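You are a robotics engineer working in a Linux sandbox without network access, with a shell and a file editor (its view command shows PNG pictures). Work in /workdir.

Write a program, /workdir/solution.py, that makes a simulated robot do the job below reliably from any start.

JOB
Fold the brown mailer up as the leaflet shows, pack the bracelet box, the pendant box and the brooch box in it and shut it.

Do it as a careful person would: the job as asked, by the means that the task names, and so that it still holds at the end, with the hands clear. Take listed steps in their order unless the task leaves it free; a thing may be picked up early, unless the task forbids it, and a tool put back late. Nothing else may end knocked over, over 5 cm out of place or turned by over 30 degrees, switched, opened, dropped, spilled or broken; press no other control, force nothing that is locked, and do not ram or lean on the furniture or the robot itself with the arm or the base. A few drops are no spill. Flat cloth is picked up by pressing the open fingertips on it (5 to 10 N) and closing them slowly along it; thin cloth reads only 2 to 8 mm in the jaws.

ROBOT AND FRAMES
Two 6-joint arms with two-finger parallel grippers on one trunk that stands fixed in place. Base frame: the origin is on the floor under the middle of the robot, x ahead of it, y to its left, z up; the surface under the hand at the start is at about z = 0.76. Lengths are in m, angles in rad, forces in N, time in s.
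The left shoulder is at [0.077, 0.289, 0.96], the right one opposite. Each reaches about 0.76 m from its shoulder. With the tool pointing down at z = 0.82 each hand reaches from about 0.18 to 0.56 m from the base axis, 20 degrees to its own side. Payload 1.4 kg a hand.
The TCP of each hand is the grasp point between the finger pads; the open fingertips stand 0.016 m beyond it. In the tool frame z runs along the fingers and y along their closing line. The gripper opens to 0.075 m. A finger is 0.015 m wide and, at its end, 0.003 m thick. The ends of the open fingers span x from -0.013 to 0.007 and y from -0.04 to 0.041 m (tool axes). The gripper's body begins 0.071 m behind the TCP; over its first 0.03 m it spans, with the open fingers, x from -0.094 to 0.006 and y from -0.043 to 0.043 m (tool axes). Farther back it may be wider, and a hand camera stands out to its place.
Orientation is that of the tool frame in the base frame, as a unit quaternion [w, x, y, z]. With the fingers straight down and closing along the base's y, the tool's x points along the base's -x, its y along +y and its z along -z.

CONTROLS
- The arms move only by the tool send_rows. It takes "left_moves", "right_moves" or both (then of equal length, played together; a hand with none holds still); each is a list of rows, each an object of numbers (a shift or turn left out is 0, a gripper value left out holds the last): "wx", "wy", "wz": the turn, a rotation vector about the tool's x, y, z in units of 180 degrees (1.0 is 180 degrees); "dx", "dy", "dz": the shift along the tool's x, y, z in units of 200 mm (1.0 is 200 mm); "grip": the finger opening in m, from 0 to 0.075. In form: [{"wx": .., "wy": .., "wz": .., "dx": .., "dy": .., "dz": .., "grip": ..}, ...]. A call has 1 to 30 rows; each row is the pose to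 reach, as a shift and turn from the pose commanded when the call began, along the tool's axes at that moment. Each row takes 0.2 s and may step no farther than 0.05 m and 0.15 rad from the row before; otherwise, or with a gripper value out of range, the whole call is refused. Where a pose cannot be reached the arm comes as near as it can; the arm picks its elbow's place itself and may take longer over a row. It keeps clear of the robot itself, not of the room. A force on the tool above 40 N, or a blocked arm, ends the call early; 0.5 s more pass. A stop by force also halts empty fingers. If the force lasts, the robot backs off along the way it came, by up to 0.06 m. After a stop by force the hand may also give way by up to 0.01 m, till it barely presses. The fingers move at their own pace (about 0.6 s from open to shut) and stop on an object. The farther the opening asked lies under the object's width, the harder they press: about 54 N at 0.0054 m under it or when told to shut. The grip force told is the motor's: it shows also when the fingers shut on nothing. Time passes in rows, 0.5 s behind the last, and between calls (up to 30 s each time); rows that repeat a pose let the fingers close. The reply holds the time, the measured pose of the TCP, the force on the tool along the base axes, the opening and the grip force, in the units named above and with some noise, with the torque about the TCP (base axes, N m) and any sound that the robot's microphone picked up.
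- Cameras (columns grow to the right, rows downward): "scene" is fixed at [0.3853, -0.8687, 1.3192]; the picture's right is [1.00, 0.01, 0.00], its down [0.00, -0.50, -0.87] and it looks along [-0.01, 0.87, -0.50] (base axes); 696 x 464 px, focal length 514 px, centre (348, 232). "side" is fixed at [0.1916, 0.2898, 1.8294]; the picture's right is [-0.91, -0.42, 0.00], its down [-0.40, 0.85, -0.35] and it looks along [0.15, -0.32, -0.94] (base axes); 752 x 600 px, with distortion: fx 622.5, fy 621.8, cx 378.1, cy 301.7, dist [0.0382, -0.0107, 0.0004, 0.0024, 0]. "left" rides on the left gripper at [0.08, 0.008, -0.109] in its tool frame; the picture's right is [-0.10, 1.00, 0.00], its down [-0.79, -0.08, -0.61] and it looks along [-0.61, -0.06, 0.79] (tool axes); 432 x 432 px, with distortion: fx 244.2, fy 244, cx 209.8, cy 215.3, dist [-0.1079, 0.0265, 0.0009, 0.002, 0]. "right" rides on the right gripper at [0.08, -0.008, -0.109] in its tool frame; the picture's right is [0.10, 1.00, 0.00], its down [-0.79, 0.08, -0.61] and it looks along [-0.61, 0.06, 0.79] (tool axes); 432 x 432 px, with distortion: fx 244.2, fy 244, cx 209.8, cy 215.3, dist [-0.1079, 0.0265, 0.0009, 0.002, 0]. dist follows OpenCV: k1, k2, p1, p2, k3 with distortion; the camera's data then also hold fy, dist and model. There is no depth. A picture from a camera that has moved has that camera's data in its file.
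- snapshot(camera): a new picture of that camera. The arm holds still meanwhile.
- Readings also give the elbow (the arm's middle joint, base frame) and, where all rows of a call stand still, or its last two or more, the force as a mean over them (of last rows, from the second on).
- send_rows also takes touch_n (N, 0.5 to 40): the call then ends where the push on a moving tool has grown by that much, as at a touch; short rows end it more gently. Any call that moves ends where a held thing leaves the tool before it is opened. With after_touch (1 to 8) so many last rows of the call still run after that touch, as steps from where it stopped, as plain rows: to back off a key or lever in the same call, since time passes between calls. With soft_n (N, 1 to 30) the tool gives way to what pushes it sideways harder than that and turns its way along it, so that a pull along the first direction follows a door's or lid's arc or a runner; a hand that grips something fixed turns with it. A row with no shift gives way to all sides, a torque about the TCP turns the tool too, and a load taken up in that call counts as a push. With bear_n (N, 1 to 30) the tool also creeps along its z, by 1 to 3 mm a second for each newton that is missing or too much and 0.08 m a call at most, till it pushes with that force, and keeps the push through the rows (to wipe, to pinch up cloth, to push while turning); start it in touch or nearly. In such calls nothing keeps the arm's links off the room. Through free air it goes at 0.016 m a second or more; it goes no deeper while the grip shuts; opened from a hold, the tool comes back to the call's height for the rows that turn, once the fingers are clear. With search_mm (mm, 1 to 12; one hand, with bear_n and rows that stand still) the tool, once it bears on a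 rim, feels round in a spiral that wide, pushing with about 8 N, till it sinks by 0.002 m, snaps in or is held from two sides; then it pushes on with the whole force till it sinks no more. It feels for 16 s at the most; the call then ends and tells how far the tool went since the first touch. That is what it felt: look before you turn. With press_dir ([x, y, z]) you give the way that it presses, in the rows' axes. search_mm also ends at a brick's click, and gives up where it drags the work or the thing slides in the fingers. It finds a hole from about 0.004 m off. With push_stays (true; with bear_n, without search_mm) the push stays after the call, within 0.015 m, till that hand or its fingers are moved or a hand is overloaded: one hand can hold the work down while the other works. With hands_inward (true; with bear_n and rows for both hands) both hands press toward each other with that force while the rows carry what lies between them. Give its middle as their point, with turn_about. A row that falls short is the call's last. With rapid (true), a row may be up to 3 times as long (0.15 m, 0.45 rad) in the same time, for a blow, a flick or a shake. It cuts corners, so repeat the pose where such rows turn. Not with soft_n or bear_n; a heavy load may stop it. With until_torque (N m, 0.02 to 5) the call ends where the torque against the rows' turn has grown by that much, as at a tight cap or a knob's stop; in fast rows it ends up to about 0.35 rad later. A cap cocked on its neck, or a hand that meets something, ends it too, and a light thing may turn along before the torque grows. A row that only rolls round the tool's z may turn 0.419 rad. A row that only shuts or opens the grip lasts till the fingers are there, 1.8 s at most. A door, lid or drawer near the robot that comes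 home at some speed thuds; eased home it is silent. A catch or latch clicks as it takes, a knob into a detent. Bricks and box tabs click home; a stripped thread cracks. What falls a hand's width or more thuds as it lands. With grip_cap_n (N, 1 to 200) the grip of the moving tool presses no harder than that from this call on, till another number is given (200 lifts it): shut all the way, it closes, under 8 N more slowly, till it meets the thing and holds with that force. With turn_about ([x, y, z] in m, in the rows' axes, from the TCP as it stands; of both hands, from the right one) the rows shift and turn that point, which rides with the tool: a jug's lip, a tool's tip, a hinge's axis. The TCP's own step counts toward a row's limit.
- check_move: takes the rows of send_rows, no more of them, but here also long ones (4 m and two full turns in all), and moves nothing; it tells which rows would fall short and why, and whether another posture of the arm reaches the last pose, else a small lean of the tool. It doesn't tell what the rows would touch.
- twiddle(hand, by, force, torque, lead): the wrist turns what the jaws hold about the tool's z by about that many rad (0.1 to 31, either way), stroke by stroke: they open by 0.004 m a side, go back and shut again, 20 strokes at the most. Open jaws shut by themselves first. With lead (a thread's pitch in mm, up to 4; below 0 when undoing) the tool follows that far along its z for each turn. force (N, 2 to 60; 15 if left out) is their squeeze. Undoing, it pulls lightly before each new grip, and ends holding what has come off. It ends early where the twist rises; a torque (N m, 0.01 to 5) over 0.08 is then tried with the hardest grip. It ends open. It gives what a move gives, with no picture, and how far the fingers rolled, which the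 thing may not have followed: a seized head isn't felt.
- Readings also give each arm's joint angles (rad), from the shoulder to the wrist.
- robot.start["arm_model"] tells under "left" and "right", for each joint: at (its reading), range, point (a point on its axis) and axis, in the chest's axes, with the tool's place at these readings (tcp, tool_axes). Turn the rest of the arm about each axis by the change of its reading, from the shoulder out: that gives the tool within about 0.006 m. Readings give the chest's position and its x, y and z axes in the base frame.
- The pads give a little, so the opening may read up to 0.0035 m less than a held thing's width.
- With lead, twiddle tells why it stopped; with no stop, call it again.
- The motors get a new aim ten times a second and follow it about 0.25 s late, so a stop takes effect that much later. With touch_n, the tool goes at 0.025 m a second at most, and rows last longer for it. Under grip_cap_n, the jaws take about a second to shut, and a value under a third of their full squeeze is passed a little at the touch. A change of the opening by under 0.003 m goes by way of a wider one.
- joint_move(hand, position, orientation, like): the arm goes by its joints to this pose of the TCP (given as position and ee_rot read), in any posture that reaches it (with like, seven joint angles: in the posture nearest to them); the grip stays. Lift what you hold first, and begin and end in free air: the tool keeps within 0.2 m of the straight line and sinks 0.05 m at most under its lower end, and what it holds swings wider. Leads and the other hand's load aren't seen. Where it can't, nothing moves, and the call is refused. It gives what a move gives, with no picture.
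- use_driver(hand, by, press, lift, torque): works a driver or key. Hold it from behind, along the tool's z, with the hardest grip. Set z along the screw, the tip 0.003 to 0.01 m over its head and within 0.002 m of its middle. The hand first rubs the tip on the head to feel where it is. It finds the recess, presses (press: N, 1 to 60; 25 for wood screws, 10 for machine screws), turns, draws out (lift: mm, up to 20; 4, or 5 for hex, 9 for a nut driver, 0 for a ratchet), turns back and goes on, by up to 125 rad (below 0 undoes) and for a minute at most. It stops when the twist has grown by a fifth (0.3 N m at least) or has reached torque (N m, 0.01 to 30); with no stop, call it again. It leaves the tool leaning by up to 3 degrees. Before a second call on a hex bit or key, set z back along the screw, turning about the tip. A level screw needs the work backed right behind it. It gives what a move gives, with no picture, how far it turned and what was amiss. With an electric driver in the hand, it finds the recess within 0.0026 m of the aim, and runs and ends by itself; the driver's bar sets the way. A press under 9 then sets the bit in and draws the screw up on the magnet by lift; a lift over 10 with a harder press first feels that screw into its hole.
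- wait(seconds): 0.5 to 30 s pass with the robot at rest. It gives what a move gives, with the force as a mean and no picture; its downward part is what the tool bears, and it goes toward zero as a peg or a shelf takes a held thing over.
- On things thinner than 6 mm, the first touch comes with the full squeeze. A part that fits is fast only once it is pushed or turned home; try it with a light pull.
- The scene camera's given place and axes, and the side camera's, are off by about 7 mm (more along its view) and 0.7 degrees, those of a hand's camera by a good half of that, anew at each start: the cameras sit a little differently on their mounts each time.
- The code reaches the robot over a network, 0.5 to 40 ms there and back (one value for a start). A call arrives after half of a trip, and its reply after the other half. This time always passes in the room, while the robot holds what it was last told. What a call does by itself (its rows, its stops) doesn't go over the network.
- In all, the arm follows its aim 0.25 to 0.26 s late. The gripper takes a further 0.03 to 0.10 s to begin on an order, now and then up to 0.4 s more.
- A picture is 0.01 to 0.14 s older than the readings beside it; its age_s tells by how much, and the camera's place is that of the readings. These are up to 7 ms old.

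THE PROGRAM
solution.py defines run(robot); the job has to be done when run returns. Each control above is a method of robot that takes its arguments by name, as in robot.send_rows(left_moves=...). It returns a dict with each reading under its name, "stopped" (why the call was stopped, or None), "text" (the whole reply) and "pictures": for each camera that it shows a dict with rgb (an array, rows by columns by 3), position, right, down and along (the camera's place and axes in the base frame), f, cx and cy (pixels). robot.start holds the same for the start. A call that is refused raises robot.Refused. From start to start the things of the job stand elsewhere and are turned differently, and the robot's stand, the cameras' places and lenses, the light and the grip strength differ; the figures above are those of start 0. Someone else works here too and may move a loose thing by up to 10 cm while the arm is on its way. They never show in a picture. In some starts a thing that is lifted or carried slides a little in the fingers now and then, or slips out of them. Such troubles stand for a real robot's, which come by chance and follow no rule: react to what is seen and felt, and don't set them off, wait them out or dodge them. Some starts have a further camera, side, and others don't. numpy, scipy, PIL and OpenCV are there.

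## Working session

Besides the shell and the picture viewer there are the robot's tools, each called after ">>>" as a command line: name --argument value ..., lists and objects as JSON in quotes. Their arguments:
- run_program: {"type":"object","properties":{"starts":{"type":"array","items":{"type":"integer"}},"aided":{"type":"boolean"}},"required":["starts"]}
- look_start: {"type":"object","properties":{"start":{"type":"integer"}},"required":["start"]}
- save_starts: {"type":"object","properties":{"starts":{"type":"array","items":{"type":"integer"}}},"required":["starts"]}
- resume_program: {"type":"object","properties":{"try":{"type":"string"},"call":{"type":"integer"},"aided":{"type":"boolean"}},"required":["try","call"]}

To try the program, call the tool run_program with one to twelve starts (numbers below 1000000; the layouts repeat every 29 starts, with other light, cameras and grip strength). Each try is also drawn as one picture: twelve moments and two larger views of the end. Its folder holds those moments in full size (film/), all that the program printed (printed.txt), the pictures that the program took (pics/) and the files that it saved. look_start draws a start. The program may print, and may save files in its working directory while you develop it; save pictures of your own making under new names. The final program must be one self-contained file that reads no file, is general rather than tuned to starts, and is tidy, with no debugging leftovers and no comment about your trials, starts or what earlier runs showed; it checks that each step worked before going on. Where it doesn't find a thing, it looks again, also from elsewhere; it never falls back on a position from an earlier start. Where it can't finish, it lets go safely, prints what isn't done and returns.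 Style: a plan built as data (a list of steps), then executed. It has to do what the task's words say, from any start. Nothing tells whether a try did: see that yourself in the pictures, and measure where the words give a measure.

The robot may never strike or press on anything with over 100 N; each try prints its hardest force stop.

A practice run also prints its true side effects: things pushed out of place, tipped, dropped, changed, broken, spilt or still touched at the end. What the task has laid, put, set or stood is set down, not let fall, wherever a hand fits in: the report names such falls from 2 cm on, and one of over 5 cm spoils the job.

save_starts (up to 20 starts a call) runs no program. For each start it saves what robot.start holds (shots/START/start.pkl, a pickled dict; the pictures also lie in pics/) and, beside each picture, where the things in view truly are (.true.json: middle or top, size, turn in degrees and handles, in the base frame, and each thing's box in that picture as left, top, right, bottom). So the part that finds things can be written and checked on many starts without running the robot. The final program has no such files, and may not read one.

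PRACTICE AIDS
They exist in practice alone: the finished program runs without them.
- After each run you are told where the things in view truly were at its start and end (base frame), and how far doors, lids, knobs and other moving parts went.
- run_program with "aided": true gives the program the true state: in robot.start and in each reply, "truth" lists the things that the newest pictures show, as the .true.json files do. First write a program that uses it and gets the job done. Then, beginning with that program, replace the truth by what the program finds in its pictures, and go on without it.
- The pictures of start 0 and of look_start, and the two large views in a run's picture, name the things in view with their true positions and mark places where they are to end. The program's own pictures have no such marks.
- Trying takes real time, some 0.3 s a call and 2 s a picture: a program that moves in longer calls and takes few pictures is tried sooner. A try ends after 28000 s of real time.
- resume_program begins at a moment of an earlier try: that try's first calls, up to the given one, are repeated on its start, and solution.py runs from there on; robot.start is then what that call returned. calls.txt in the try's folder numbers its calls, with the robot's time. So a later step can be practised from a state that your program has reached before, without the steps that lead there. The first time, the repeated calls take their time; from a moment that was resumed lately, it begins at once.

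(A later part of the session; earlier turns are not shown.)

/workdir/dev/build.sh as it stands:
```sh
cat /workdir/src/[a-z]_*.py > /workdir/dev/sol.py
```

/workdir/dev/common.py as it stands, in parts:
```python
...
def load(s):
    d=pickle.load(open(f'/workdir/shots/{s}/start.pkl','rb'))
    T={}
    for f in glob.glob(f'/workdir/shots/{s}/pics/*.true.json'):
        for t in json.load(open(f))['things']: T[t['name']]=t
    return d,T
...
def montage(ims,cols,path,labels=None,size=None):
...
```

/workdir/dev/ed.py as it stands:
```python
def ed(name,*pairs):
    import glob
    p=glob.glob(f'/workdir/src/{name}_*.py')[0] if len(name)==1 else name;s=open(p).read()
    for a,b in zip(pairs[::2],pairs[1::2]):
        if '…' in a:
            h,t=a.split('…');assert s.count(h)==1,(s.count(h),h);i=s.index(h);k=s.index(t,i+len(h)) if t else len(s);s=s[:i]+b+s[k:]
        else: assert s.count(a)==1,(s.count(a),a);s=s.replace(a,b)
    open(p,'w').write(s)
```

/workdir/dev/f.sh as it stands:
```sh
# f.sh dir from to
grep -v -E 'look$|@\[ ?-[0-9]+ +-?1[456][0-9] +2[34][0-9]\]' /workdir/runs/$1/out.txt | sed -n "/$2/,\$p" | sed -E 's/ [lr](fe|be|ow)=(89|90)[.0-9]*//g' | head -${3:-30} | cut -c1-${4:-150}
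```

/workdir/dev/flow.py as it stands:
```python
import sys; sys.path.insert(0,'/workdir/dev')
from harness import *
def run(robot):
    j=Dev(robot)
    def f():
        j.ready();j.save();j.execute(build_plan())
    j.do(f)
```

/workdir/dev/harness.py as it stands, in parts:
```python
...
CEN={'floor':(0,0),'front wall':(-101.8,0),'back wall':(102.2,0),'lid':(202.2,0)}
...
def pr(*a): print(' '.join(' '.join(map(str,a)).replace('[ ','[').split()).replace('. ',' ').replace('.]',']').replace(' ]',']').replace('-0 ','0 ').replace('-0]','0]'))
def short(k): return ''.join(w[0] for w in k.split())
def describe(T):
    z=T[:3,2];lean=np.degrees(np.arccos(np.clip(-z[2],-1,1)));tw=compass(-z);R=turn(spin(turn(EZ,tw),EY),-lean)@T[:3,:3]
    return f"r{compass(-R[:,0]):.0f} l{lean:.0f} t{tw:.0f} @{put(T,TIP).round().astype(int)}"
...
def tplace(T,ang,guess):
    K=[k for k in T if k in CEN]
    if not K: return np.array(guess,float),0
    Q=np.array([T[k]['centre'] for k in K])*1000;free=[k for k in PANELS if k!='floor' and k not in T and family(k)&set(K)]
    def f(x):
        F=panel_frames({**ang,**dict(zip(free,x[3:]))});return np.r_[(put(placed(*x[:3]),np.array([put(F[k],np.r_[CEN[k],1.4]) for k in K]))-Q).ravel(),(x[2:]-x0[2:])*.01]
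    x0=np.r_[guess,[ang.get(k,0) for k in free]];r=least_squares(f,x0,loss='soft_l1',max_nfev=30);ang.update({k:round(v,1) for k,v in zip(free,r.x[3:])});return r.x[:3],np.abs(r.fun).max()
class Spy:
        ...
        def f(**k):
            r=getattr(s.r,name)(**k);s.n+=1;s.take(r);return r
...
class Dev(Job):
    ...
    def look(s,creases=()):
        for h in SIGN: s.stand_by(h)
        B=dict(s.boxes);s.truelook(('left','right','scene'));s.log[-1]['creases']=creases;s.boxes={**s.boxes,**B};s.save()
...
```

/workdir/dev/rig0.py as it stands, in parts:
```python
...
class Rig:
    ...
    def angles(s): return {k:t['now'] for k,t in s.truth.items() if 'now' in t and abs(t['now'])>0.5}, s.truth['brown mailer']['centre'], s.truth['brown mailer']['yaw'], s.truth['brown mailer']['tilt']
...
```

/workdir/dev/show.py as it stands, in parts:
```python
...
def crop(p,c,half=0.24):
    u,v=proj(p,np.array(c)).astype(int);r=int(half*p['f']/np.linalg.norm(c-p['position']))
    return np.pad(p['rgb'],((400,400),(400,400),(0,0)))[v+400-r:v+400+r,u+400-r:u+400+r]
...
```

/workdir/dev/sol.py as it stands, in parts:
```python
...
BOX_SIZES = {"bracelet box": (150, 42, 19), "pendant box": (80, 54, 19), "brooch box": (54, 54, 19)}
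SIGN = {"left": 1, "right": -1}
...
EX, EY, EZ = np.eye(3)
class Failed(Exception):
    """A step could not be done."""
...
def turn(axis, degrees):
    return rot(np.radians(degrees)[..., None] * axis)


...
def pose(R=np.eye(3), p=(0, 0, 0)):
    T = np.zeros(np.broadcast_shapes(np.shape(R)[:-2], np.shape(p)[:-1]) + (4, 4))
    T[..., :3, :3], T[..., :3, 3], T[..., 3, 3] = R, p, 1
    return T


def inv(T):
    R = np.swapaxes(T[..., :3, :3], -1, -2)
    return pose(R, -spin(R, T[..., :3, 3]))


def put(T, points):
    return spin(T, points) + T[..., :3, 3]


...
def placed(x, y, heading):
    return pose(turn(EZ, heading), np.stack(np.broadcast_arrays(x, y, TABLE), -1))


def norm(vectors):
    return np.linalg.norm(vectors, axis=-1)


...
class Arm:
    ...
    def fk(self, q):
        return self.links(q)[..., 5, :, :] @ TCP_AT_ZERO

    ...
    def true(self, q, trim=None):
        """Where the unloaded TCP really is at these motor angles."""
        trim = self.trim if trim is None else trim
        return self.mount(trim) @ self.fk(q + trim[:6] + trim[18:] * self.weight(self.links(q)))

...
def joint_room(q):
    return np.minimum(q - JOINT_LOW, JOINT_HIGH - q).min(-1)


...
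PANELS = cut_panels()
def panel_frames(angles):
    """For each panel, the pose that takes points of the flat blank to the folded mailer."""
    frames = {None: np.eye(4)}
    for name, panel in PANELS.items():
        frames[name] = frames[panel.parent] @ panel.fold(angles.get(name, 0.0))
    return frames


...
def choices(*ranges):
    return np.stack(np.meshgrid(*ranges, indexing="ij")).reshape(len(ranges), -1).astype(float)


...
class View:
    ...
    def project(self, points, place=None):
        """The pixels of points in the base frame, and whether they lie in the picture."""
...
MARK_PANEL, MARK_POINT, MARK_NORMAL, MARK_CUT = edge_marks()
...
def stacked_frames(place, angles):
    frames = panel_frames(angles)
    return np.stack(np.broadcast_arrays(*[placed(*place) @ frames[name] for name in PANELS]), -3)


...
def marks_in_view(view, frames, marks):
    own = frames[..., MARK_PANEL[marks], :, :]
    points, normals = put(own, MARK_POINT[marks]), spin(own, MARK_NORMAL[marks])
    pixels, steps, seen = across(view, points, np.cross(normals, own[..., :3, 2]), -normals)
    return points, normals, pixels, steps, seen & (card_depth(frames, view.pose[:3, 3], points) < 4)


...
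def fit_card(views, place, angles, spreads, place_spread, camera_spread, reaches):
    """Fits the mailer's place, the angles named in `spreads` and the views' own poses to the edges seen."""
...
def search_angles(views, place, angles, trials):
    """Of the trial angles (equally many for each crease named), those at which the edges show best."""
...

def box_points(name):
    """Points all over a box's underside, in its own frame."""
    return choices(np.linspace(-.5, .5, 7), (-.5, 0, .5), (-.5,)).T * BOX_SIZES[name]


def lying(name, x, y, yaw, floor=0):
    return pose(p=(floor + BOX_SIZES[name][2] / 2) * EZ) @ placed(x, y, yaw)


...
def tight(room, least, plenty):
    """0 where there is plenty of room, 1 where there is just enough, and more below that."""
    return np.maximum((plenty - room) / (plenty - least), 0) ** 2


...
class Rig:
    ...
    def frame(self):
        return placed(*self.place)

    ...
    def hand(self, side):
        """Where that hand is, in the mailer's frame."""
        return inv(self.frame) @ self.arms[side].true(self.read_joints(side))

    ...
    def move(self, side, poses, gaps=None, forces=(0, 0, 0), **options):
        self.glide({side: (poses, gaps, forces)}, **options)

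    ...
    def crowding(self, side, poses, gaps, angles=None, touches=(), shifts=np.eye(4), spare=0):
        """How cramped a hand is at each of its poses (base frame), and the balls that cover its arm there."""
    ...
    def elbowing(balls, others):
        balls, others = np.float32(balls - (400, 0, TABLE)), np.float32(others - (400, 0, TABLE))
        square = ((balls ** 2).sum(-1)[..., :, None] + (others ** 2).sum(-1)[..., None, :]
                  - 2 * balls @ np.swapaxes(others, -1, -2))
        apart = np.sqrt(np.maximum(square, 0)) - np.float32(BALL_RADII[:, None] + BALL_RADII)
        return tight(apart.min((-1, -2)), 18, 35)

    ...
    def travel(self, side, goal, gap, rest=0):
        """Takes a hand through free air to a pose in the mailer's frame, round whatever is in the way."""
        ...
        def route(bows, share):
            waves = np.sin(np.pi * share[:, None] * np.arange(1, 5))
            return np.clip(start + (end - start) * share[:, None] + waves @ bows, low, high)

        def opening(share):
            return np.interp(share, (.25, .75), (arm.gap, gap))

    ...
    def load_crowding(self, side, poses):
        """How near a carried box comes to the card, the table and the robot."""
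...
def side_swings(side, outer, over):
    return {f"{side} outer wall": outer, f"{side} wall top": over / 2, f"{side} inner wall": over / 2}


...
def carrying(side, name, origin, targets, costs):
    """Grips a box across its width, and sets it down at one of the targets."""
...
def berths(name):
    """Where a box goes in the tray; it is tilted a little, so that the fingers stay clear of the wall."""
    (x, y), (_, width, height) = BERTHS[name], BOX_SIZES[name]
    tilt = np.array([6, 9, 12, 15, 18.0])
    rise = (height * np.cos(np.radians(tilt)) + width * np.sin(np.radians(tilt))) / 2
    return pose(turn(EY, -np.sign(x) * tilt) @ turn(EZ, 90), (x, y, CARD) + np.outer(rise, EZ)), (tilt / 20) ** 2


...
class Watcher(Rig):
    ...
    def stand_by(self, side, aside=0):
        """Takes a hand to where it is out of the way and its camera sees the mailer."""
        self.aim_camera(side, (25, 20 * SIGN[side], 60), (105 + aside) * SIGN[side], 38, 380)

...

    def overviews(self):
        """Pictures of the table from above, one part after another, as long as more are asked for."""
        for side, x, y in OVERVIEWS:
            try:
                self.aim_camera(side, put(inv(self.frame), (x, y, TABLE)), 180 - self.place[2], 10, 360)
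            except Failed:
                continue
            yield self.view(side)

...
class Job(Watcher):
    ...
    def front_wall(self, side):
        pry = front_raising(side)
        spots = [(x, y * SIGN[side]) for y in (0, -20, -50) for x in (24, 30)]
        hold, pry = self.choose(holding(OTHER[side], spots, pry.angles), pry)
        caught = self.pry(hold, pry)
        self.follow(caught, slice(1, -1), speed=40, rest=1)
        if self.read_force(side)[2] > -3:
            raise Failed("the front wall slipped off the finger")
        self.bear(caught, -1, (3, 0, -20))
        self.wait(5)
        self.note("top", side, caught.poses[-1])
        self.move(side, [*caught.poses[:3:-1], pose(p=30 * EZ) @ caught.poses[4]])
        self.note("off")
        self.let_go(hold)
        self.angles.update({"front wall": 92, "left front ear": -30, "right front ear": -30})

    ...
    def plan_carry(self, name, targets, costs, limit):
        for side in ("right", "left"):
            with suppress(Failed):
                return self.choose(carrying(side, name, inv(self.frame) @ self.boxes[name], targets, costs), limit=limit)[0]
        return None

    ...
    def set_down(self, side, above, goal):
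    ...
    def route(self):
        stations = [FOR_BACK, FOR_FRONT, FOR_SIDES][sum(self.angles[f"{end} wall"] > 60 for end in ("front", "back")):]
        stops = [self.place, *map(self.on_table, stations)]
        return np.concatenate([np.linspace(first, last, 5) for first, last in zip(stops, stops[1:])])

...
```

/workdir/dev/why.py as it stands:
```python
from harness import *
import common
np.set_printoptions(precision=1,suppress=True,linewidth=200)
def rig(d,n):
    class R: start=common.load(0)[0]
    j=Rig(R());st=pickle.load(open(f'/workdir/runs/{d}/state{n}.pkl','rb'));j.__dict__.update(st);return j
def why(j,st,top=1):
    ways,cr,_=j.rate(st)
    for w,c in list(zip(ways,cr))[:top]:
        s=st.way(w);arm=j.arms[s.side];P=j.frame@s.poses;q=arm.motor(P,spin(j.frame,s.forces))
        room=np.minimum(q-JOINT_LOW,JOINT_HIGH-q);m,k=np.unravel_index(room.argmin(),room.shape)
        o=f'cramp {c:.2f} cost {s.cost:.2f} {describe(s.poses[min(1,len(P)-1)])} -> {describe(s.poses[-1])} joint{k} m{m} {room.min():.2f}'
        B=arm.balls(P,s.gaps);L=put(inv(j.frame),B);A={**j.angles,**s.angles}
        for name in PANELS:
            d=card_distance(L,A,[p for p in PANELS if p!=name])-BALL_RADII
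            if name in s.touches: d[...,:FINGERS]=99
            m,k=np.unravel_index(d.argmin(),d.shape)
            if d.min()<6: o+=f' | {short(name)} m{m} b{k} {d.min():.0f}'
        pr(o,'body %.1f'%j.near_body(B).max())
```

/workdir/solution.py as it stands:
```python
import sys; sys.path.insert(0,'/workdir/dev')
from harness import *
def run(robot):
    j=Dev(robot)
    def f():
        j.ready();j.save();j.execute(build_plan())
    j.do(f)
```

```bash
cd /workdir/dev; python3 - <<'E'
from why import *
for d,n in (('069_start0',412),('069_start16',382),('069_start27',384)):
    j=rig(d,n);pr(d,j.place,{short(k):round(v) for k,v in j.angles.items()})
    for lid in (2,-12,-25):
      j.angles['back wall']=88;j.angles['lid']=lid
      for name in ('pendant box','brooch box'):
        j.boxes[name]=lying(name,450,-230,50);B=dict(j.boxes)
        o='brooch box' if name[0]=='p' else 'pendant box'
        if o[0]=='b': j.boxes.pop(o)
        else: j.boxes[o]=j.frame@pose(turn(EZ,90),(-22,26,12.3))
        print(lid,name[:4],end=' ');why(j,carrying('right',name,inv(j.frame)@j.boxes[name],*berths(name)));j.boxes=B
E
```

```text
069_start0 [420.8 119.6 0.1] {'fw': 86, 'bw': 84, 'l': 9, 'tf': 0, 'lfe': 90, 'lbe': 90, 'low': 90, 'lwt': 93, 'liw': 87, 'llw': 1, 'rfe': 90, 'rbe': 90, 'row': 90, 'rwt': 89, 'riw': 91, 'rlw': 0, 'ggt': 0, 'ggpk': 0}
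2 pend cramp 4.10 cost 1.49 r50 l52 t-130 @[ 9 -373 8] -> r87 l52 t-85 @[-22 -4 14] joint2 m1 0.63 | fw m4 b20 1 | l m4 b50 -4 | tf m3 b50 -4 | rlw m4 b50 -2 body 0.0
2 broo cramp 7.08 cost 1.36 r-40 l52 t140 @[ 16 -339 8] -> r87 l52 t-85 @[-22 -68 14] joint4 m1 0.68 | rfe m4 b10 -6 | rbe m4 b11 -5 | row m4 b14 -6 | rwt m3 b11 -6 | riw m3 b11 -8 | rlw m4 b50 -4 body 0.0
-12 pend cramp 1.91 cost 0.53 r50 l32 t-130 @[ 20 -360 4] -> r88 l32 t-81 @[-23 12 10] joint2 m2 0.18 | row m4 b47 4 | rwt m4 b47 4 body 0.0
-12 broo cramp 2.06 cost 0.21 r50 l24 t-130 @[ 29 -350 4] -> r89 l25 t-77 @[-23 -51 10] joint2 m2 0.34 body 0.0
-25 pend cramp 1.91 cost 0.53 r50 l32 t-130 @[ 20 -360 4] -> r88 l32 t-81 @[-23 12 10] joint2 m2 0.18 | row m4 b47 4 | rwt m4 b47 4 body 0.0
-25 broo cramp 2.06 cost 0.21 r-40 l24 t140 @[ 29 -350 4] -> r89 l25 t-77 @[-23 -51 10] joint2 m2 0.34 body 0.0
069_start16 [416.6 122.1 1.5] {'fw': 87, 'bw': 89, 'l': -6, 'tf': 0, 'lfe': 90, 'lbe': 90, 'low': 90, 'lwt': 86, 'liw': 94, 'llw': 1, 'rfe': 90, 'rbe': 90, 'row': 90, 'rwt': 95, 'riw': 85, 'rlw': 0, 'ecl': 0, 'ggt': 0, 'ggpk': 0, 'lgs': 0}
2 pend cramp 4.80 cost 1.49 r49 l52 t-131 @[ 5 -375 8] -> r87 l52 t-85 @[-22 -4 14] joint2 m1 0.61 | fw m4 b20 -1 | l m4 b50 -5 | tf m3 b50 -5 | rlw m4 b50 -3 body 0.0
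2 broo cramp 7.10 cost 1.36 r-41 l52 t139 @[ 12 -342 8] -> r87 l52 t-85 @[-22 -68 14] joint4 m2 0.72 | fw m4 b14 6 | rfe m4 b10 -6 | rbe m4 b11 -5 | row m4 b14 -6 | rwt m3 b11 -7 | riw m3 b11 -8 | rlw m4 b50 -6 body 0.0
-12 pend cramp 3.40 cost 0.53 r49 l32 t-131 @[ 15 -363 4] -> r88 l32 t-81 @[-23 12 10] joint2 m2 0.28 | fw m4 b14 5 | row m4 b47 4 | rwt m4 b47 4 body 0.0
-12 broo cramp 4.14 cost 0.12 r-41 l17 t139 @[ 24 -353 4] -> r89 l18 t-71 @[-23 -51 10] joint2 m2 0.13 | fw m4 b14 6 body 0.0
-25 pend cramp 3.40 cost 0.53 r49 l32 t-131 @[ 15 -363 4] -> r88 l32 t-81 @[-23 12 10] joint2 m2 0.28 | fw m4 b14 5 | row m4 b47 4 | rwt m4 b47 4 body 0.0
-25 broo cramp 4.14 cost 0.12 r-41 l17 t139 @[ 24 -353 4] -> r89 l18 t-71 @[-23 -51 10] joint2 m2 0.13 | fw m4 b14 6 body 0.0
069_start27 [412 122.4 -1.5] {'fw': 86, 'bw': 83, 'l': 6, 'tf': 0, 'lfe': 90, 'lbe': 90, 'low': 90, 'lwt': 88, 'liw': 91, 'llw': 1, 'rfe': 90, 'rbe': 90, 'row': 90, 'rwt': 88, 'riw': 92, 'rlw': 0, 'ggt': 0, 'ggpk': 0}
2 pend cramp 2.47 cost 1.49 r52 l52 t-128 @[ 29 -375 8] -> r87 l52 t-85 @[-22 -4 14] joint2 m1 0.59 | fw m4 b20 1 | l m4 b50 -1 | tf m3 b50 -1 | rlw m4 b50 1 body 0.0
2 broo cramp 7.08 cost 1.36 r-38 l52 t142 @[ 34 -341 8] -> r87 l52 t-85 @[-22 -68 14] joint4 m1 0.68 | rfe m4 b10 -6 | rbe m4 b11 -5 | row m4 b14 -6 | rwt m3 b11 -6 | riw m3 b11 -8 | rlw m4 b50 -1 body 0.0
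-12 pend cramp 0.50 cost 0.53 r52 l32 t-128 @[ 39 -362 4] -> r88 l32 t-81 @[-23 12 10] joint2 m2 0.41 | row m4 b47 4 | rwt m4 b47 4 body 0.0
-12 broo cramp 0.19 cost 0.12 r-38 l17 t142 @[ 47 -351 4] -> r89 l18 t-71 @[-23 -51 10] joint2 m2 0.29 body 0.0
-25 pend cramp 0.50 cost 0.53 r52 l32 t-128 @[ 39 -362 4] -> r88 l32 t-81 @[-23 12 10] joint2 m2 0.41 | row m4 b47 4 | rwt m4 b47 4 body 0.0
-25 broo cramp 0.19 cost 0.12 r-38 l17 t142 @[ 47 -351 4] -> r89 l18 t-71 @[-23 -51 10] joint2 m2 0.29 body 0.0
```

```bash
cd /workdir; sh dev/f.sh 069_start5 '^== 319' 22 190; grep -v '^\s*$' runs/069_start5/printed.txt | tail -8 | cut -c1-400; cd dev; python3 - <<'E'
from why import *
for d,n in (('069_start5',319),):
    j=rig(d,n);T=pickle.load(open(f'/workdir/runs/{d}/trace.pkl','rb'))
    t0=j.reply['clock']
    for a,r in T:
        if t0<r['clock']<t0+70 and (r.get('stopped') or r.get('heard')):
            j.reply=r
            pr(round(r['clock'],1),'R',describe(j.hand('right')),r['right_force'],r.get('heard'),r['stopped'])
E
```

```text
== 319 t599 [416 123 0] bw=83 l=7
319 ## pack the bracelet box
  plan 0.18 0.87 r r-25 l24 t155 @[ -77 -324    4]
spot brac True [0 1] 0
321 moved [-1.1 0.4] 0 bw=86.4 l=0.5
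324 grip r tip[-76 -326 3] F[0 0 0] gap 40.4 lag[-0.2 -1.1 -0.6]
326 STOP stopped in row 20 (right hand): the held thing left the tool; the comm [-0.1, -0.7, 0.3] [0.7, 0.3, -0.4]
Trouble while trying to pack the bracelet box: an arm was stopped: stopped in row 20 (right hand): the held thing left the tool; the commanded pose is now the measured one.
334 look bw=83.2 l=7.2
== 334 t623 [416 123 0]
334 ## pack the pendant box
  plan 0.00 0.04 r r-10 l17 t170 @[ 123 -295    4]
spot pend True [-2 -1] 0
336 moved [-2.1 1.5] 0 bw=86.5 l=0.4
339 grip r tip[124 -297 4] F[0 0 0] gap 52.2 lag[-0.2 0 -0.1]
343 grip down r tip[ 24 -344 8] F[2 0 -9] gap 52.0 lag[-0.6 -0.8 3.6]
350 look bw=83.2 l=7.2
== 350 t648 [416 123 0]
350 ## pack the pendant box
  plan 0.00 0.01 r r50 l10 t-130 @[  24 -343    4]
spot pend True [2 1] -1
352 moved [-2.8 0.5] -1 bw=86.4 l=0.5
613.6 R r93 l28 t-120 @[35 1 111] [0.7, 0.3, -0.4] None stopped in row 20 (right hand): the held thing left the tool; the commanded pose is now the measured one
```

```bash
cd /workdir/dev; cat vw.py; sed -n '/def montage/,/^$/p' common.py; sed -n '324,328p' ../runs/069_start5/calls.txt; python3 - <<'E'
from harness import *
import common
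L=pickle.load(open('../runs/069_start5/log.pkl','rb'))
E=[e for e in L if 331<e['n']<=334]
print([(e['cam'],e['n']) for e in E],E[0]['truth'].get('bracelet box'))
im=np.hstack([cv2.resize(e['view'].rgb,(int(e['view'].rgb.shape[1]*432/e['view'].rgb.shape[0]),432)) for e in E]);cv2.imwrite('tmp/a.png',im[...,::-1])
E
```

```text
from why import *
class R0:
    def __init__(s,d): s.start=d
def watcher(n):
    d,T=common.load(n);j=Watcher(R0(d));Dev.trueboxes(j,T);j.place=np.load('poses.npy')[n%29]*[1000,1000,57.296]
    v=j.view_of('scene',d['pictures']['scene']);f=fit_card([v],j.place,j.angles,{},[1e-3]*3,(.02,15),(14,9,5,3,3));return j,v
def outline(im,v,where,name,c=(0,255,0),k=1):
    P=put(where,choices(*[(-.5,.5)]*3).T*BOX_SIZES[name]);cv2.polylines(im,[cv2.convexHull(((v.project(P)[0]+.5)*k).astype(np.int32))],True,c)
def montage(ims,cols,path,labels=None,size=None):
    out=[]
    for i,a in enumerate(ims):
        a=np.ascontiguousarray(a)
        if size: a=cv2.resize(a,size,interpolation=cv2.INTER_AREA if size[0]<a.shape[1] else cv2.INTER_CUBIC)
        else: a=a.copy()
        if labels: cv2.putText(a,str(labels[i]),(4,16),0,0.55,(255,255,0),2)
        out.append(a)
    H=max(a.shape[0] for a in out);W=max(a.shape[1] for a in out)
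    out=[np.pad(a,((0,H-a.shape[0]),(0,W-a.shape[1]),(0,0))) for a in out]
    while len(out)%cols: out.append(out[0]*0)
    cv2.imwrite('/workdir/tmp/'+path,np.vstack([np.hstack(out[i:i+cols]) for i in range(0,len(out),cols)])[:,:,::-1])
def ray(p,uv):
    K=np.array([[p['f'],0,p['cx']],[0,p.get('fy',p['f']),p['cy']],[0,0,1]])
    x=cv2.undistortPoints(np.array(uv,float).reshape(-1,1,2),K,np.array(p.get('dist',np.zeros(5)),float)).reshape(-1,2)
    d=np.c_[x,np.ones(len(x))]@np.array([p['right'],p['down'],p['along']]);return d/np.linalg.norm(d,axis=1)[:,None]
def tri(obs):
    A=0;b=0
    for p,uv in obs:
        d=ray(p,uv)[0];P=np.eye(3)-np.outer(d,d);A=A+P;b=b+P@p['position']
    return np.linalg.solve(A,b)
def onz(p,uv,z):
    d=ray(p,uv);return p['position']+d*((z-p['position'][2])/d[:,2:])
np.set_printoptions(precision=4,suppress=True,linewidth=170)
324 606.7 s send_rows
325 608.2 s send_rows
326 613.6 s send_rows
327 614.4 s send_rows
328 615.7 s send_rows
[('left', 332), ('right', 333), ('scene', 334)] {'name': 'bracelet box', 'centre': array([0.4309, 0.0672, 0.814 ]), 'size': [0.15, 0.042, 0.019], 'yaw': np.float64(-104.22721260121618), 'tilt': 34, 'foot_top_z': [0.763, 0.865]}
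```

View /workdir/dev/tmp/a.png

```text
The path /workdir/dev/tmp/a.png does not exist. Please provide a valid path.
```

```bash
cd /workdir/dev; python3 - <<'E'
from harness import *
import common
L=pickle.load(open('../runs/069_start5/log.pkl','rb'))
E=[e for e in L if 331<e['n']<=334]
im=np.hstack([cv2.resize(e['view'].rgb,(int(e['view'].rgb.shape[1]*432/e['view'].rgb.shape[0]),432)) for e in E]);cv2.imwrite('../tmp/a.png',im[...,::-1])
E
```

```text
(no output)
```

View /workdir/tmp/a.png

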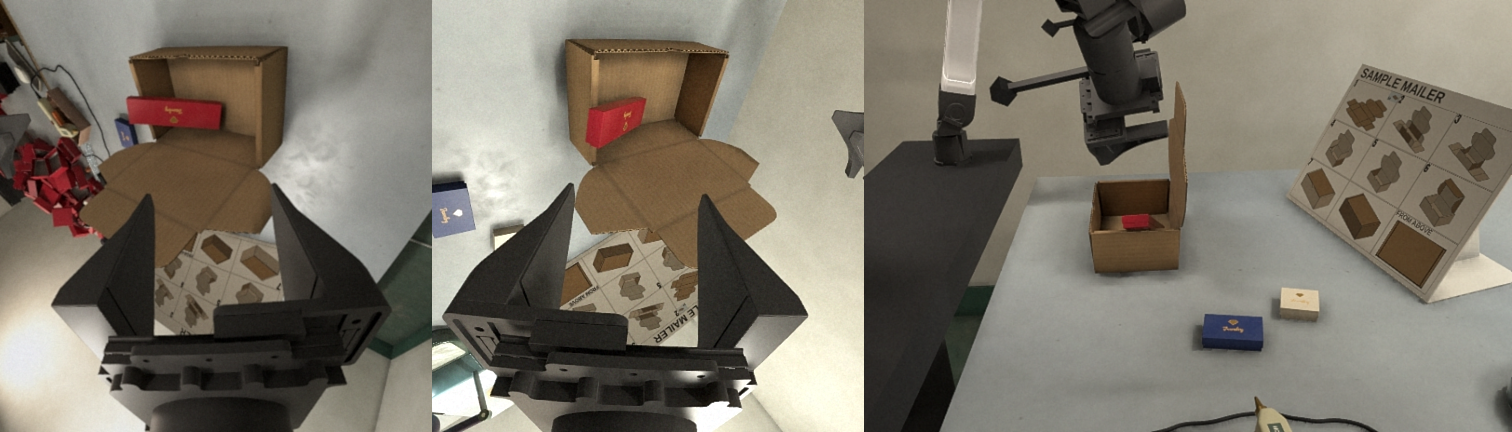

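```bash
cd /workdir/dev; python3 - <<'E'
from ed import ed
ed('d','''        share = np.linspace(0, 1, 26)
        bows…        share = np.linspace(0, 1, 200)''','''        def strides(poses):
            corners = put(poses[..., None, :, :], [(0, 0, 20), (86, 0, -120), (-90, 0, -80)])
            return norm(np.diff(corners, axis=-3, prepend=corners[..., :1, :, :])).max(-1)

        bows, spread = np.zeros((4, 6)), np.array([.2, .2, .2, .3, .3, .2]) / np.arange(1, 5)[:, None]
        share = np.linspace(0, 1, 12 + int(strides(arm.fk(route(bows, np.linspace(0, 1, 9)))).sum() / 24))
        for attempt in range(24):
            tries = bows + self.random.normal(size=(24, 4, 6)) * spread * np.linspace(0, 1, 24)[:, None, None] ** 2
            q = route(tries if attempt else tries[:1], share)
            poses = arm.true(q)
            cramp, balls = self.crowding(side, poses, opening(share), spare=16)
            cramp += self.elbowing(balls, others) + self.load_crowding(side, poses) + tight(joint_room(q), 0, .05)
            cramp, stride = np.sqrt(cramp), strides(poses)
            gone = np.cumsum(stride, 1)
            excused = np.maximum(cramp[:, :1] - gone / 80, cramp[:, -1:] - (gone[:, -1:] - gone) / 80)
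            worst = np.maximum(cramp - np.maximum(excused, 0), 0) + np.maximum(stride / 45 - 1, 0)
            best = (worst.max(1) + worst.mean(1) + gone[:, -1] / 1000 + .1 * norm(np.diff(q, axis=1)).sum(1)).argmin()
            bows = tries[best]
            if worst[best].max() < .15 + .02 * attempt:
                break
        if attempt > 8: self.note(f"TRAVEL {side} att {attempt} worst {worst[best].max():.2f} len {gone[best, -1]:.0f} n {len(share)}")
        if worst[best].max() > .9:
            raise Failed(f"there is no free way for the {side} hand")
''')
ed('e','(115, -18, -6, 50, 0, 0), (88, 26, -14, 50, 0, -4),\n        (95, -8, 0, 50, 0, 0), (95, -8, 0, 50, 36, 0), (95, -8, 4, 95, 36, 0)]).T','(115, -24, -4, 50, 0, 0), (90, 6, -9, 50, 0, -3),\n        (92, -17, 0, 50, 0, 0), (92, -17, 0, 50, 36, 0), (92, -17, 4, 95, 36, 0)]).T')
ed('g','self.angles[name] = 22','self.angles[name] = 28','"back wall": 90, "lid": -10, name: 0, "left back ear": -30, "right back ear": -30','"back wall": 87, "lid": -15, name: 0, "left back ear": -40, "right back ear": -40','side_swings(side, 25, 50))','{**side_swings(side, 38, 78), f"{side} inner wall": 0})')
E
sh build.sh; cat > /tmp/t.py <<'E'
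from why import *
import time
class J(Job):
    def note(s,*a): print(*a)
    def play(s,tracks,*a,**k):
        for h,(q,g) in tracks.items(): s.arms[h].aim=s.arms[h].fk(q[-1]);s.last=q
for d,n in (('069_start7',354),('069_start14',358),('069_start5',319)):
  for lid in (5,-15):
    j=rig(d,n);j.__class__=J;j.angles['back wall']=88;j.angles['lid']=lid;name='bracelet box'
    st=j.plan_carry(name,*berths(name),2.6);j.travel('right',st.poses[0],40)
    j.carried['right']=name,inv(j.frame@st.poses[1])@j.boxes.pop(name);t=time.time()
    try: j.travel('right',st.poses[2],40)
    except Failed as e: print(e);continue
    P=j.arms['right'].true(j.last);print(d,lid,len(P),'%.1fs'%(time.time()-t),np.sqrt(j.load_crowding('right',P)).round(1))
E
python3 -c "exec(open('/tmp/t.py').read())"
```

```text
TRAVEL right att 23 worst 1.39 len 794 n 35
there is no free way for the right hand
069_start7 -15 37 0.4s [0.  0.  0.  0.  0.  0.  0.  0.  0.  0.  0.  0.  0.  0.  0.  0.  0.  0.  0.  0.  0.  0.  0.  0.  0.  0.  0.  0.  0.  0.  0.  0.  0.  0.  0.  0.2 0.4]
069_start14 5 29 0.4s [0.  0.  0.  0.  0.  0.  0.  0.  0.  0.  0.  0.  0.  0.  0.  0.  0.  0.  0.  0.  0.  0.  0.  0.  0.  0.  0.  0.4 1. ]
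069_start14 -15 21 0.6s [0.  0.  0.  0.  0.  0.  0.  0.  0.  0.  0.  0.  0.  0.  0.  0.  0.  0.  0.  0.2 0.4]
069_start5 5 20 0.5s [0. 0. 0. 0. 0. 0. 0. 0. 0. 0. 0. 0. 0. 0. 0. 0. 0. 0. 0. 1.]
069_start5 -15 20 0.1s [0.  0.  0.  0.  0.  0.  0.  0.  0.  0.  0.  0.  0.  0.  0.  0.  0.  0.  0.1 0.4]
```

```bash
cd /workdir/dev; python3 - <<'E'
from ed import ed
ed('d','''        for attempt in range(24):
            tries = bows + self.random.normal(size=(24, 4, 6)) * spread * np.linspace(0, 1, 24)[:, None, None] ** 2
''','''        sizes, free = np.linspace(0, 1, 20)[:, None, None], 0
        for attempt in range(24):
            tries = np.r_[bows + self.random.normal(size=(20, 4, 6)) * spread * sizes ** 2, bows * sizes[4:-1:3]]
''','''            if worst[best].max() < .15 + .02 * attempt:
''','''            free += worst[best].max() < .15 + .02 * attempt
            if free > min(attempt, 2):
''')
ed('e','def carrying(side, name, origin, targets, costs):','def carrying(side, name, origin, targets, costs, lift):',
'''    poses = np.stack([pose(p=60 * EZ) @ pick, pick, pose(p=100 * EZ) @ drop, pose(p=30 * EZ) @ drop, drop], 1)''',
'''    poses = pose(p=np.outer((60, 0, lift, lift, 30, 0), EZ)) @ np.stack([pick] * 3 + [drop] * 3, 1)''','[21, 21, 4, 4, 4]','[21, 21, 4, 4, 4, 4]')
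ed('g','def plan_carry(self, name, targets, costs, limit):','def plan_carry(self, name, targets, costs, lift, limit):','self.boxes[name], targets, costs), limit','self.boxes[name], targets, costs, lift), limit',
'stroke.poses[:2] = inv(self.frame) @ self.boxes[name] @ inv(planned) @ self.frame @ stroke.poses[:2]','stroke.poses[:3] = inv(self.frame) @ self.boxes[name] @ inv(planned) @ self.frame @ stroke.poses[:3]',
'''            self.move(side, stroke.poses[0])
            self.set_down(side, stroke.poses[2], stroke.poses[4])''','''            self.move(side, stroke.poses[2])
            self.set_down(side, stroke.poses[3], stroke.poses[5])''','self.set_down(side, stroke.poses[0], stroke.poses[1])','self.set_down(side, stroke.poses[2], stroke.poses[1])','2 * costs[best], 2.5)','2 * costs[best], 55, 2.5)','*berths(name), 2.6)','*berths(name), 105, 3.6)')
E
sh build.sh; sed -i 's/,2.6)/,105,3.6)/; s/st.poses\[2\],40/st.poses[3],40/; s/st.poses\[0\],40/st.poses[2],40/' /tmp/t.py; python3 -c "exec(open('/tmp/t.py').read())"; cat dryall.sh; cp flow.py ../solution.py; sh dryall.sh "0 7" | cut -c1-600
```

```text
TRAVEL right att 23 worst 1.52 len 690 n 35
there is no free way for the right hand
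069_start7 -15 28 0.9s [0.  0.  0.  0.  0.  0.  0.  0.  0.  0.  0.  0.  0.  0.  0.  0.  0.  0.  0.  0.  0.  0.  0.  0.  0.  0.  0.  0.3]
TRAVEL right att 23 worst 1.40 len 640 n 29
there is no free way for the right hand
069_start14 -15 16 0.6s [0.  0.  0.  0.  0.  0.  0.  0.  0.  0.  0.  0.  0.  0.  0.  0.3]
069_start5 5 20 0.6s [0. 0. 0. 0. 0. 0. 0. 0. 0. 0. 0. 0. 0. 0. 0. 0. 0. 0. 0. 1.]
069_start5 -15 17 0.4s [0.  0.  0.  0.  0.  0.  0.  0.  0.  0.  0.  0.  0.  0.  0.  0.  0.3]
cd /workdir; echo ${1:-$(seq 0 28)} | tr ' ' '\n' | xargs -P2 -I{} sh -c 'python3 dev/try.py {} > /tmp/dry{}.txt 2>&1'
for n in ${1:-$(seq 0 28)}; do echo "$n: clear$(grep -c '## move' /tmp/dry$n.txt) pack$(grep -c '## pack' /tmp/dry$n.txt) max$(grep plan /tmp/dry$n.txt | awk '{print $2}' | sort -n | tail -1) $(grep -E 'Trouble|FAILED|Error' /tmp/dry$n.txt | sed 's/Trouble while trying to//' | uniq -c | cut -c5-110 | tr '\n' ';') $(tail -1 /tmp/dry$n.txt)"; done
0: clear2 pack4 max1.98   robot time 821
7: clear0 pack3 max1.98   robot time 779
```

```bash
cd /workdir/dev; cat > mkset.py <<'E'
# mkset.py out rundirs... : looks with truth
from harness import *
import glob
S=[]
for d in sorted(sum((glob.glob(f'/workdir/runs/{a}*') for a in sys.argv[2:]),[])):
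    if not os.path.exists(d+'/log.pkl'): continue
    L=pickle.load(open(d+'/log.pkl','rb'));known={};last=None
    for i,e in enumerate(L):
        known.update({k:t['now'] for k,t in e['truth'].items() if 'now' in t and k in PANELS})
        if 'creases' not in e: continue
        E=L[i-e.get('count',3)+1:i+1];T={}
        for x in E: T.update(x['truth'])
        if T.get('floor',{}).get('tilt',0)>5: break
        ang={k:known.get(k,0) for k in PANELS if k!='floor'};p,err=tplace(T,ang,e['place'])
        key=np.round(np.r_[p,list(ang.values()),[T[b]['centre'][1]*100 if b in T and T[b]['centre'][1]>0 else 0 for b in BOX_SIZES]]/2)
        if last is not None and (key==last).all(): continue
        last=key
        S.append(dict(id=d.split('/')[-1].replace('_start','s')+':%d'%e['n'],views=[x['view'] for x in E],place=E[0]['place'],angles={k:v for k,v in E[0]['angles'].items() if k in PANELS},creases=e['creases'],tp=p,ta=ang,seen=set(T),err=err,T=T))
pickle.dump(S,open(f'/tmp/{sys.argv[1]}.pkl','wb'));print(len(S),'max err',max(s['err'] for s in S))
E
python3 mkset.py setA 069 065; python3 - <<'E'
from harness import *
S=pickle.load(open('/tmp/setA.pkl','rb'))
print(Counter(s['id'].split(':')[0] for s in S))
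for s in S:
    if s['id'].startswith('069s27'): pr(s['id'],(s['place']-s['tp']).round(),[short(c) for c in s['creases']],{short(k):(round(v),round(s['ta'][k])) for k,v in s['angles'].items() if abs(v-s['ta'][k])>5},'unseen',[short(k) for k in PANELS if k not in s['seen']])
print(np.sort([norm((s['place']-s['tp'])[:2]) for s in S]).round()[-25:],np.sort([abs((s['place']-s['tp'])[2]) for s in S]).round()[-20:])
E
```

```text
159 max err 36.54331671223508
Counter({'065s14': 19, '069s7': 19, '069s0': 17, '069s16': 17, '069s27': 17, '069s14': 15, '069s5': 13, '065s0': 10, '065s27': 10, '065s10': 8, '065s16': 8, '065s5': 6})
069s27:23 [0 0 0] [] {} unseen ['bw', 'l', 'tf', 'llw', 'rlw']
069s27:44 [-3 3 -1] [] {} unseen ['bw', 'l', 'tf', 'llw', 'rlw']
069s27:72 [-2 -2 0] ['llw'] {'llw': (22, 0)} unseen ['bw', 'l', 'tf', 'llw', 'rlw']
069s27:102 [-1 3 1] ['bw', 'l', 'llw', 'lbe', 'rbe'] {'l': (-10, 2), 'lbe': (-30, 0), 'rbe': (-30, -43)} unseen ['fw', 'bw', 'lfe', 'lbe', 'liw']
069s27:126 [-2 -1 2] [] {'bw': (87, 451), 'lbe': (-43, 0)} unseen ['fw', 'bw', 'lbe', 'lwt', 'liw']
069s27:155 [-5 -1 3] ['fw', 'lfe', 'rfe'] {'bw': (91, 451), 'lfe': (-30, -20), 'lbe': (-43, 0), 'rfe': (-30, -24)} unseen ['bw', 'lbe', 'low', 'lwt', 'liw']
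069s27:180 [0 0 0] [] {'bw': (91, 450), 'lbe': (-43, 0)} unseen ['fw', 'bw', 'lbe', 'lwt', 'liw']
069s27:203 [0 0 0] ['lfe', 'lbe'] {'bw': (90, 449)} unseen ['fw', 'bw', 'low', 'lwt', 'liw']
069s27:229 [0 0 0] ['rfe', 'rbe'] {'bw': (89, 448)} unseen ['fw', 'bw', 'low', 'lwt', 'liw']
069s27:255 [0 0 0] ['low', 'lwt', 'liw'] {'bw': (88, 448), 'low': (25, 38), 'lwt': (25, 40), 'liw': (25, 0)} unseen ['fw', 'bw', 'row', 'rwt', 'riw']
069s27:282 [0 0 0] ['low', 'lwt', 'liw'] {'bw': (88, 446)} unseen ['fw', 'bw', 'row', 'rwt', 'riw']
069s27:306 [0 0 0] ['row', 'rwt', 'riw'] {'bw': (86, 438), 'l': (2, 19), 'row': (25, 38), 'rwt': (25, 38), 'riw': (25, 0)} unseen ['fw', 'bw', 'l', 'lbe', 'rbe']
069s27:334 [0 0 0] ['row', 'rwt', 'riw'] {'bw': (83, 443)} unseen ['fw', 'bw', 'l', 'lbe', 'rbe']
069s27:345 [-2 -4 0] [] {} unseen ['fw', 'bw', 'l', 'lbe', 'rbe']
069s27:352 [0 0 0] [] {'bw': (83, 450), 'l': (8, -8)} unseen ['fw', 'bw', 'l', 'lbe', 'rbe']
069s27:368 [0 0 0] [] {} unseen ['fw', 'bw', 'l', 'lbe', 'rbe']
069s27:384 [4 1 2] [] {} unseen ['fw', 'bw', 'l', 'lbe', 'rbe']
[  4.   5.   5.   5.   5.   5.   5.   5.   5.   5.   5.   5.   6.   6.   7.   8.   8.  11.  16.  16.  24.  32.  39.  40. 140.] [ 2.  2.  2.  2.  2.  2.  3.  3.  3.  3.  3.  3.  3.  4.  6.  8. 10. 16. 20. 26.]
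```

```bash
cd /workdir/dev; python3 - <<'E'
s=open('mkset.py').read()
s=s.replace("ang={k:known.get(k,0) for k in PANELS if k!='floor'};p,err=tplace(T,ang,e['place'])","""st=pickle.load(open(f"{d}/state{e['n']}.pkl",'rb'));ang={k:T[k]['now'] if k in T else known[k] if k in known and abs(known[k]-st['ang'].get(k,0))<12 and k in('lid','back wall','front wall') else st['ang'].get(k,0) for k in PANELS if k!='floor'};p,err=tplace(T,dict(ang),st['place'])""")
open('mkset.py','w').write(s)
from ed import ed
ed('f','''    def overviews(self):''','''    def look(self, creases=()):
        """Measures the mailer's place and angles; the creases named are searched over their whole range."""
        for side in SIGN:
            self.stand_by(side)
        views = [self.view(camera) for camera in (*SIGN, "scene")]
        fit = read_mailer(views, self.place, self.angles, creases)
        self.place, self.angles = fit.place, fit.angles

    def overviews(self):''')
ed('c','''def box_points(name):''','''def crease_trials(creases):
    """Sets of angles to try, for single creases or for those that have to be found together."""
    ranges = {"wall": (0, 120), "lid": (-70, 110), "flap": (-20, 130), "wing": (-6, 135), "ear": (-70, 130)}
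    for name in PANELS:
        if name not in creases or "top" in name or "inner" in name:
            continue
        if name == "back wall":
            yield dict(zip((name, "lid"), choices(range(0, 121, 4), range(-48, 25, 4))))
        elif "outer" in name:
            outer, over = choices(range(0, 94, 3), range(0, 181, 6))
            yield side_angles(name.split()[0], outer, over)
        else:
            yield {name: np.arange(*ranges[name.split()[-1]], 2.0)}


def side_angles(side, outer, over):
    top = np.minimum(over, np.interp(over, (60, 180), (60, 90)))
    return {f"{side} outer wall": outer, f"{side} wall top": top, f"{side} inner wall": over - top}


def read_mailer(views, place, angles, creases):
    """The mailer's place and angles, from pictures and a guess."""
    starts = [view.pose for view in views]

    def fit(place, angles, spread, reaches):
        for view, start in zip(views, starts):
            view.pose = start
        spreads = {name: spread for name, angle in angles.items() if spread and (name in creases or abs(angle) > 6)}
        return fit_card(views, place, angles, spreads, (10, 10, 3), (.008, 2.5), reaches)

    place = fit(place, angles, 0, (14, 9, 5)).place
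    for trials in crease_trials(creases):
        angles = {**angles, **search_angles(views, place, angles, trials)}
    return fit(place, angles, 5, (7, 5, 3, 3))


def box_points(name):''')
E
python3 mkset.py setA 069 065; sh build.sh; cat > evl.py <<'E'
from harness import *
from multiprocessing import Pool
S=sum((pickle.load(open(f'/tmp/{a}.pkl','rb')) for a in sys.argv[1].split(',')),[])
if len(sys.argv)>2: S=[s for s in S if any(a in s['id'] for a in sys.argv[2:])]
def comb(a):
    a=dict(a)
    for h in SIGN: a[f'{h} wall top']+=a.pop(f'{h} inner wall')
    a['lid']+=a['back wall'];return a
def one(i):
    s=S[i];t=time.time();f=read_mailer(s['views'],s['place'],s['angles'],s['creases']);A,B=comb(f.angles),comb(s['ta'])
    return s['id'],f.place-s['tp'],{short(k)+'?'*(k not in s['seen']):(round(A[k]),round(B[k])) for k in A if abs(A[k]-B[k])>5},f.agreement,f.support,time.time()-t
if __name__=='__main__':
    R=Pool(2).map(one,range(len(S)))
    for i,d,a,g,n,t in R:
        if a or norm(d[:2])>4 or abs(d[2])>1.5 or g<.6: pr(i,d,a,'%.2f'%g,n)
    D=np.array([r[1] for r in R]);pr('median',np.median(D,0),'p90',np.percentile(abs(D),90,axis=0),'agree',100*np.percentile([r[3] for r in R],(5,25,50)),'time',np.percentile([r[5] for r in R],(50,100)))
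E
python3 evl.py setA
```

```text
158 max err 1.6940271541537868
065s14:155 [-37.5 -9.2 12.1] {'fw': (119, 0), 'lfe': (77, 0), 'rfe': (-6, 0)} 0.22 218
065s14:314 [1.8 -0.3 0.1] {'lbe': (83, 90)} 0.95 859
065s14:338 [1.9 0.4 0.2] {'lbe?': (84, 90)} 0.94 835
065s14:363 [2.8 -0.2 0.3] {'lbe?': (83, 90), 'rwt': (172, 179)} 0.94 809
065s14:374 [1.9 -0.2 0.3] {'lbe?': (83, 90), 'rbe?': (84, 90)} 0.94 840
065s14:385 [1.8 -0.7 0.3] {'rbe?': (84, 90)} 0.95 843
065s14:401 [1.8 -0.5 0.3] {'lbe?': (83, 90)} 0.95 836
065s14:411 [2.1 -0.4 0.3] {'lbe?': (85, 90)} 0.95 834
065s14:427 [2.3 -0.5 0.3] {'lbe?': (84, 90)} 0.94 822
065s16:147 [-36.7 -25 -13.2] {'bw?': (81, 70), 'l': (80, 69), 'rlw': (0, 42)} 0.14 113
069s0:212 [0.1 -1.3 0.1] {'fw?': (84, 90)} 0.95 887
069s0:235 [-0.4 -0.1 0.2] {'fw?': (84, 90)} 0.97 847
069s0:255 [-0.6 0.6 0.2] {'fw?': (84, 90)} 0.96 864
069s0:280 [-0.7 -1.2 0.1] {'fw?': (84, 90)} 0.96 854
069s0:309 [0.2 -0.4 0] {'lfe': (84, 90)} 0.94 872
069s0:334 [0.9 0 0] {'fw?': (84, 90), 'lfe': (83, 90)} 0.93 861
069s0:365 [0.5 0.1 0.2] {'lfe': (83, 90), 'rwt': (172, 180)} 0.90 792
069s0:376 [0.8 -0.9 0.3] {'lfe': (83, 90), 'lbe?': (84, 90)} 0.93 799
069s0:388 [0.7 -0.7 0.3] {'lfe': (83, 90), 'rfe': (83, 90)} 0.90 786
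069s0:412 [0.8 -0.4 0.3] {'lfe': (83, 90)} 0.92 789
069s14:67 [3.8 1.5 0.1] {} 0.98 806
069s14:216 [0.9 -2.3 -0.1] {'fw?': (87, 93)} 0.95 866
069s14:240 [0.6 -0.3 -0.1] {'fw?': (88, 93)} 0.94 842
069s14:259 [0 0.1 0.2] {'fw?': (87, 93)} 0.97 858
069s14:283 [0.2 -0.9 0.3] {'fw?': (87, 93)} 0.96 844
069s14:310 [1.6 -0.9 -0.1] {'fw?': (88, 93)} 0.93 853
069s14:333 [1.8 -0.3 0.1] {'fw?': (87, 93)} 0.92 834
069s14:358 [1.9 0 0.3] {'fw?': (88, 93), 'rwt': (151, 179)} 0.93 814
069s16:271 [0.4 -3.3 -0.1] {'fw?': (86, 92)} 0.93 771
069s16:355 [1.8 -2.6 0] {'fw?': (87, 92), 'rwt': (150, 179)} 0.93 731
069s16:366 [1.4 -2.3 -0.1] {'fw?': (87, 92)} 0.92 693
069s16:382 [1.1 -1.9 0.1] {'fw?': (87, 92)} 0.93 688
069s27:282 [1 -0.5 -0.2] {'lwt': (166, 180)} 0.95 725
069s27:306 [1.4 -0.5 -0.2] {'lfe': (84, 90)} 0.92 711
069s27:334 [1.5 -0.5 0.1] {'lfe': (84, 90), 'rwt': (170, 179)} 0.91 711
069s27:345 [1.6 -0.4 0.1] {'rbe?': (84, 90), 'rwt': (174, 179)} 0.93 749
069s27:352 [1.3 0.7 0.1] {'rbe?': (85, 90), 'rwt': (174, 179)} 0.93 742
069s27:368 [1 0.2 0.1] {'lfe': (85, 90), 'rbe?': (85, 90), 'rwt': (173, 179)} 0.94 743
069s27:384 [1.7 -0.3 0.2] {'rwt': (173, 179)} 0.93 741
069s27:400 [1 0.3 0.2] {'lfe': (84, 90), 'rwt': (173, 179)} 0.93 745
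069s5:165 [-0.2 -2.3 0.2] {'fw?': (85, 90)} 0.95 898
069s5:188 [-1 -0.8 0.2] {'fw?': (84, 90)} 0.95 830
069s5:215 [0.5 -1.8 0] {'fw?': (84, 90)} 0.94 830
069s5:251 [1.7 -1.9 0] {'lfe': (84, 90)} 0.93 837
069s5:279 [0.9 -0.2 0.1] {'fw?': (84, 90), 'lfe': (83, 90)} 0.91 805
069s5:308 [1.7 -0.3 0.2] {'lfe': (83, 90), 'rwt': (172, 179)} 0.91 790
069s5:319 [0.8 -1.1 0.2] {'lfe': (83, 90), 'rfe': (83, 90)} 0.89 814
069s5:334 [0.5 -0.5 0.3] {'lfe': (83, 90), 'lbe?': (84, 90), 'rfe': (83, 90), 'rbe?': (84, 90)} 0.87 791
069s7:46 [3.4 2.7 0] {} 0.95 743
069s7:317 [0.4 0.3 -0.1] {'lfe': (84, 90)} 0.96 824
069s7:343 [1.1 0.4 0] {'rwt': (151, 179)} 0.93 786
069s7:371 [101.2 -81.8 21.5] {'l': (79, 92)} 0.03 25
median [0.3 -0.3 0.1] p90 [2.4 1.9 0.3] agree [90.7 93.6 96] time [0.4 0.9]
```

```bash
cd /workdir/dev; cat > ov.py <<'E'
from harness import *
import common
def overlay(views,place,angles,k=2,crop=((60,0,380,300),)*2,boxes={}):
    out=[];F=stacked_frames(place,angles)
    for i,v in enumerate(views):
        im=cv2.resize(v.rgb,None,fx=k,fy=k,interpolation=cv2.INTER_CUBIC)
        _,_,px,_,seen=marks_in_view(v,F,np.arange(len(MARK_PANEL)))
        for p in px[seen]: cv2.circle(im,tuple(((p+.5)*k).astype(int)),1,(0,255,0),-1)
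        for name,where in boxes.items():
            P=put(where,choices(*[(-.5,.5)]*3).T*BOX_SIZES[name]);cv2.polylines(im,[cv2.convexHull(((v.project(P)[0]+.5)*k).astype(np.int32))],True,(0,255,255))
        c=np.clip(np.median(px,0).astype(int),(160,150),v.size-(160,150));x0,y0,x1,y1=crop[i] if i<len(crop) else (*(c-(160,150)),*(c+(160,150)))
        out.append(im[y0*k:y1*k,x0*k:x1*k])
    return out
E
python3 - <<'E'
from ov import *
np.set_printoptions(precision=1,suppress=True)
for d in ('069_start0','069_start5'):
  L=pickle.load(open(f'../runs/{d}/log.pkl','rb'))
  pr([(e['n'],e['truth']['front wall']['now']) for e in L if 'front wall' in e['truth'] and e['n']>150][:12])
S={s['id']:s for s in pickle.load(open('/tmp/setA.pkl','rb'))}
s=S['069s0:235'];f=read_mailer(s['views'],s['place'],s['angles'],s['creases'])
for k in ('left front ear','right front ear'): pr(put(inv(placed(*s['tp'])),s['T'][k]['centre']*1000),put(panel_frames(s['ta'])[k],np.r_[CEN[k],1.4]))
common.montage(overlay(s['views'],f.place,f.angles),3,'a.png')
E
```

```text
[(164, 89.9), (165, 89.9), (166, 89.9), (378, 86.1), (390, 86.1), (391, 86.1)]
[]
[-38.8 104.7 38] [-36.6 104.5 35.8]
[-38.9 -105.5 38] [-36.6 -105.3 35.8]
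```

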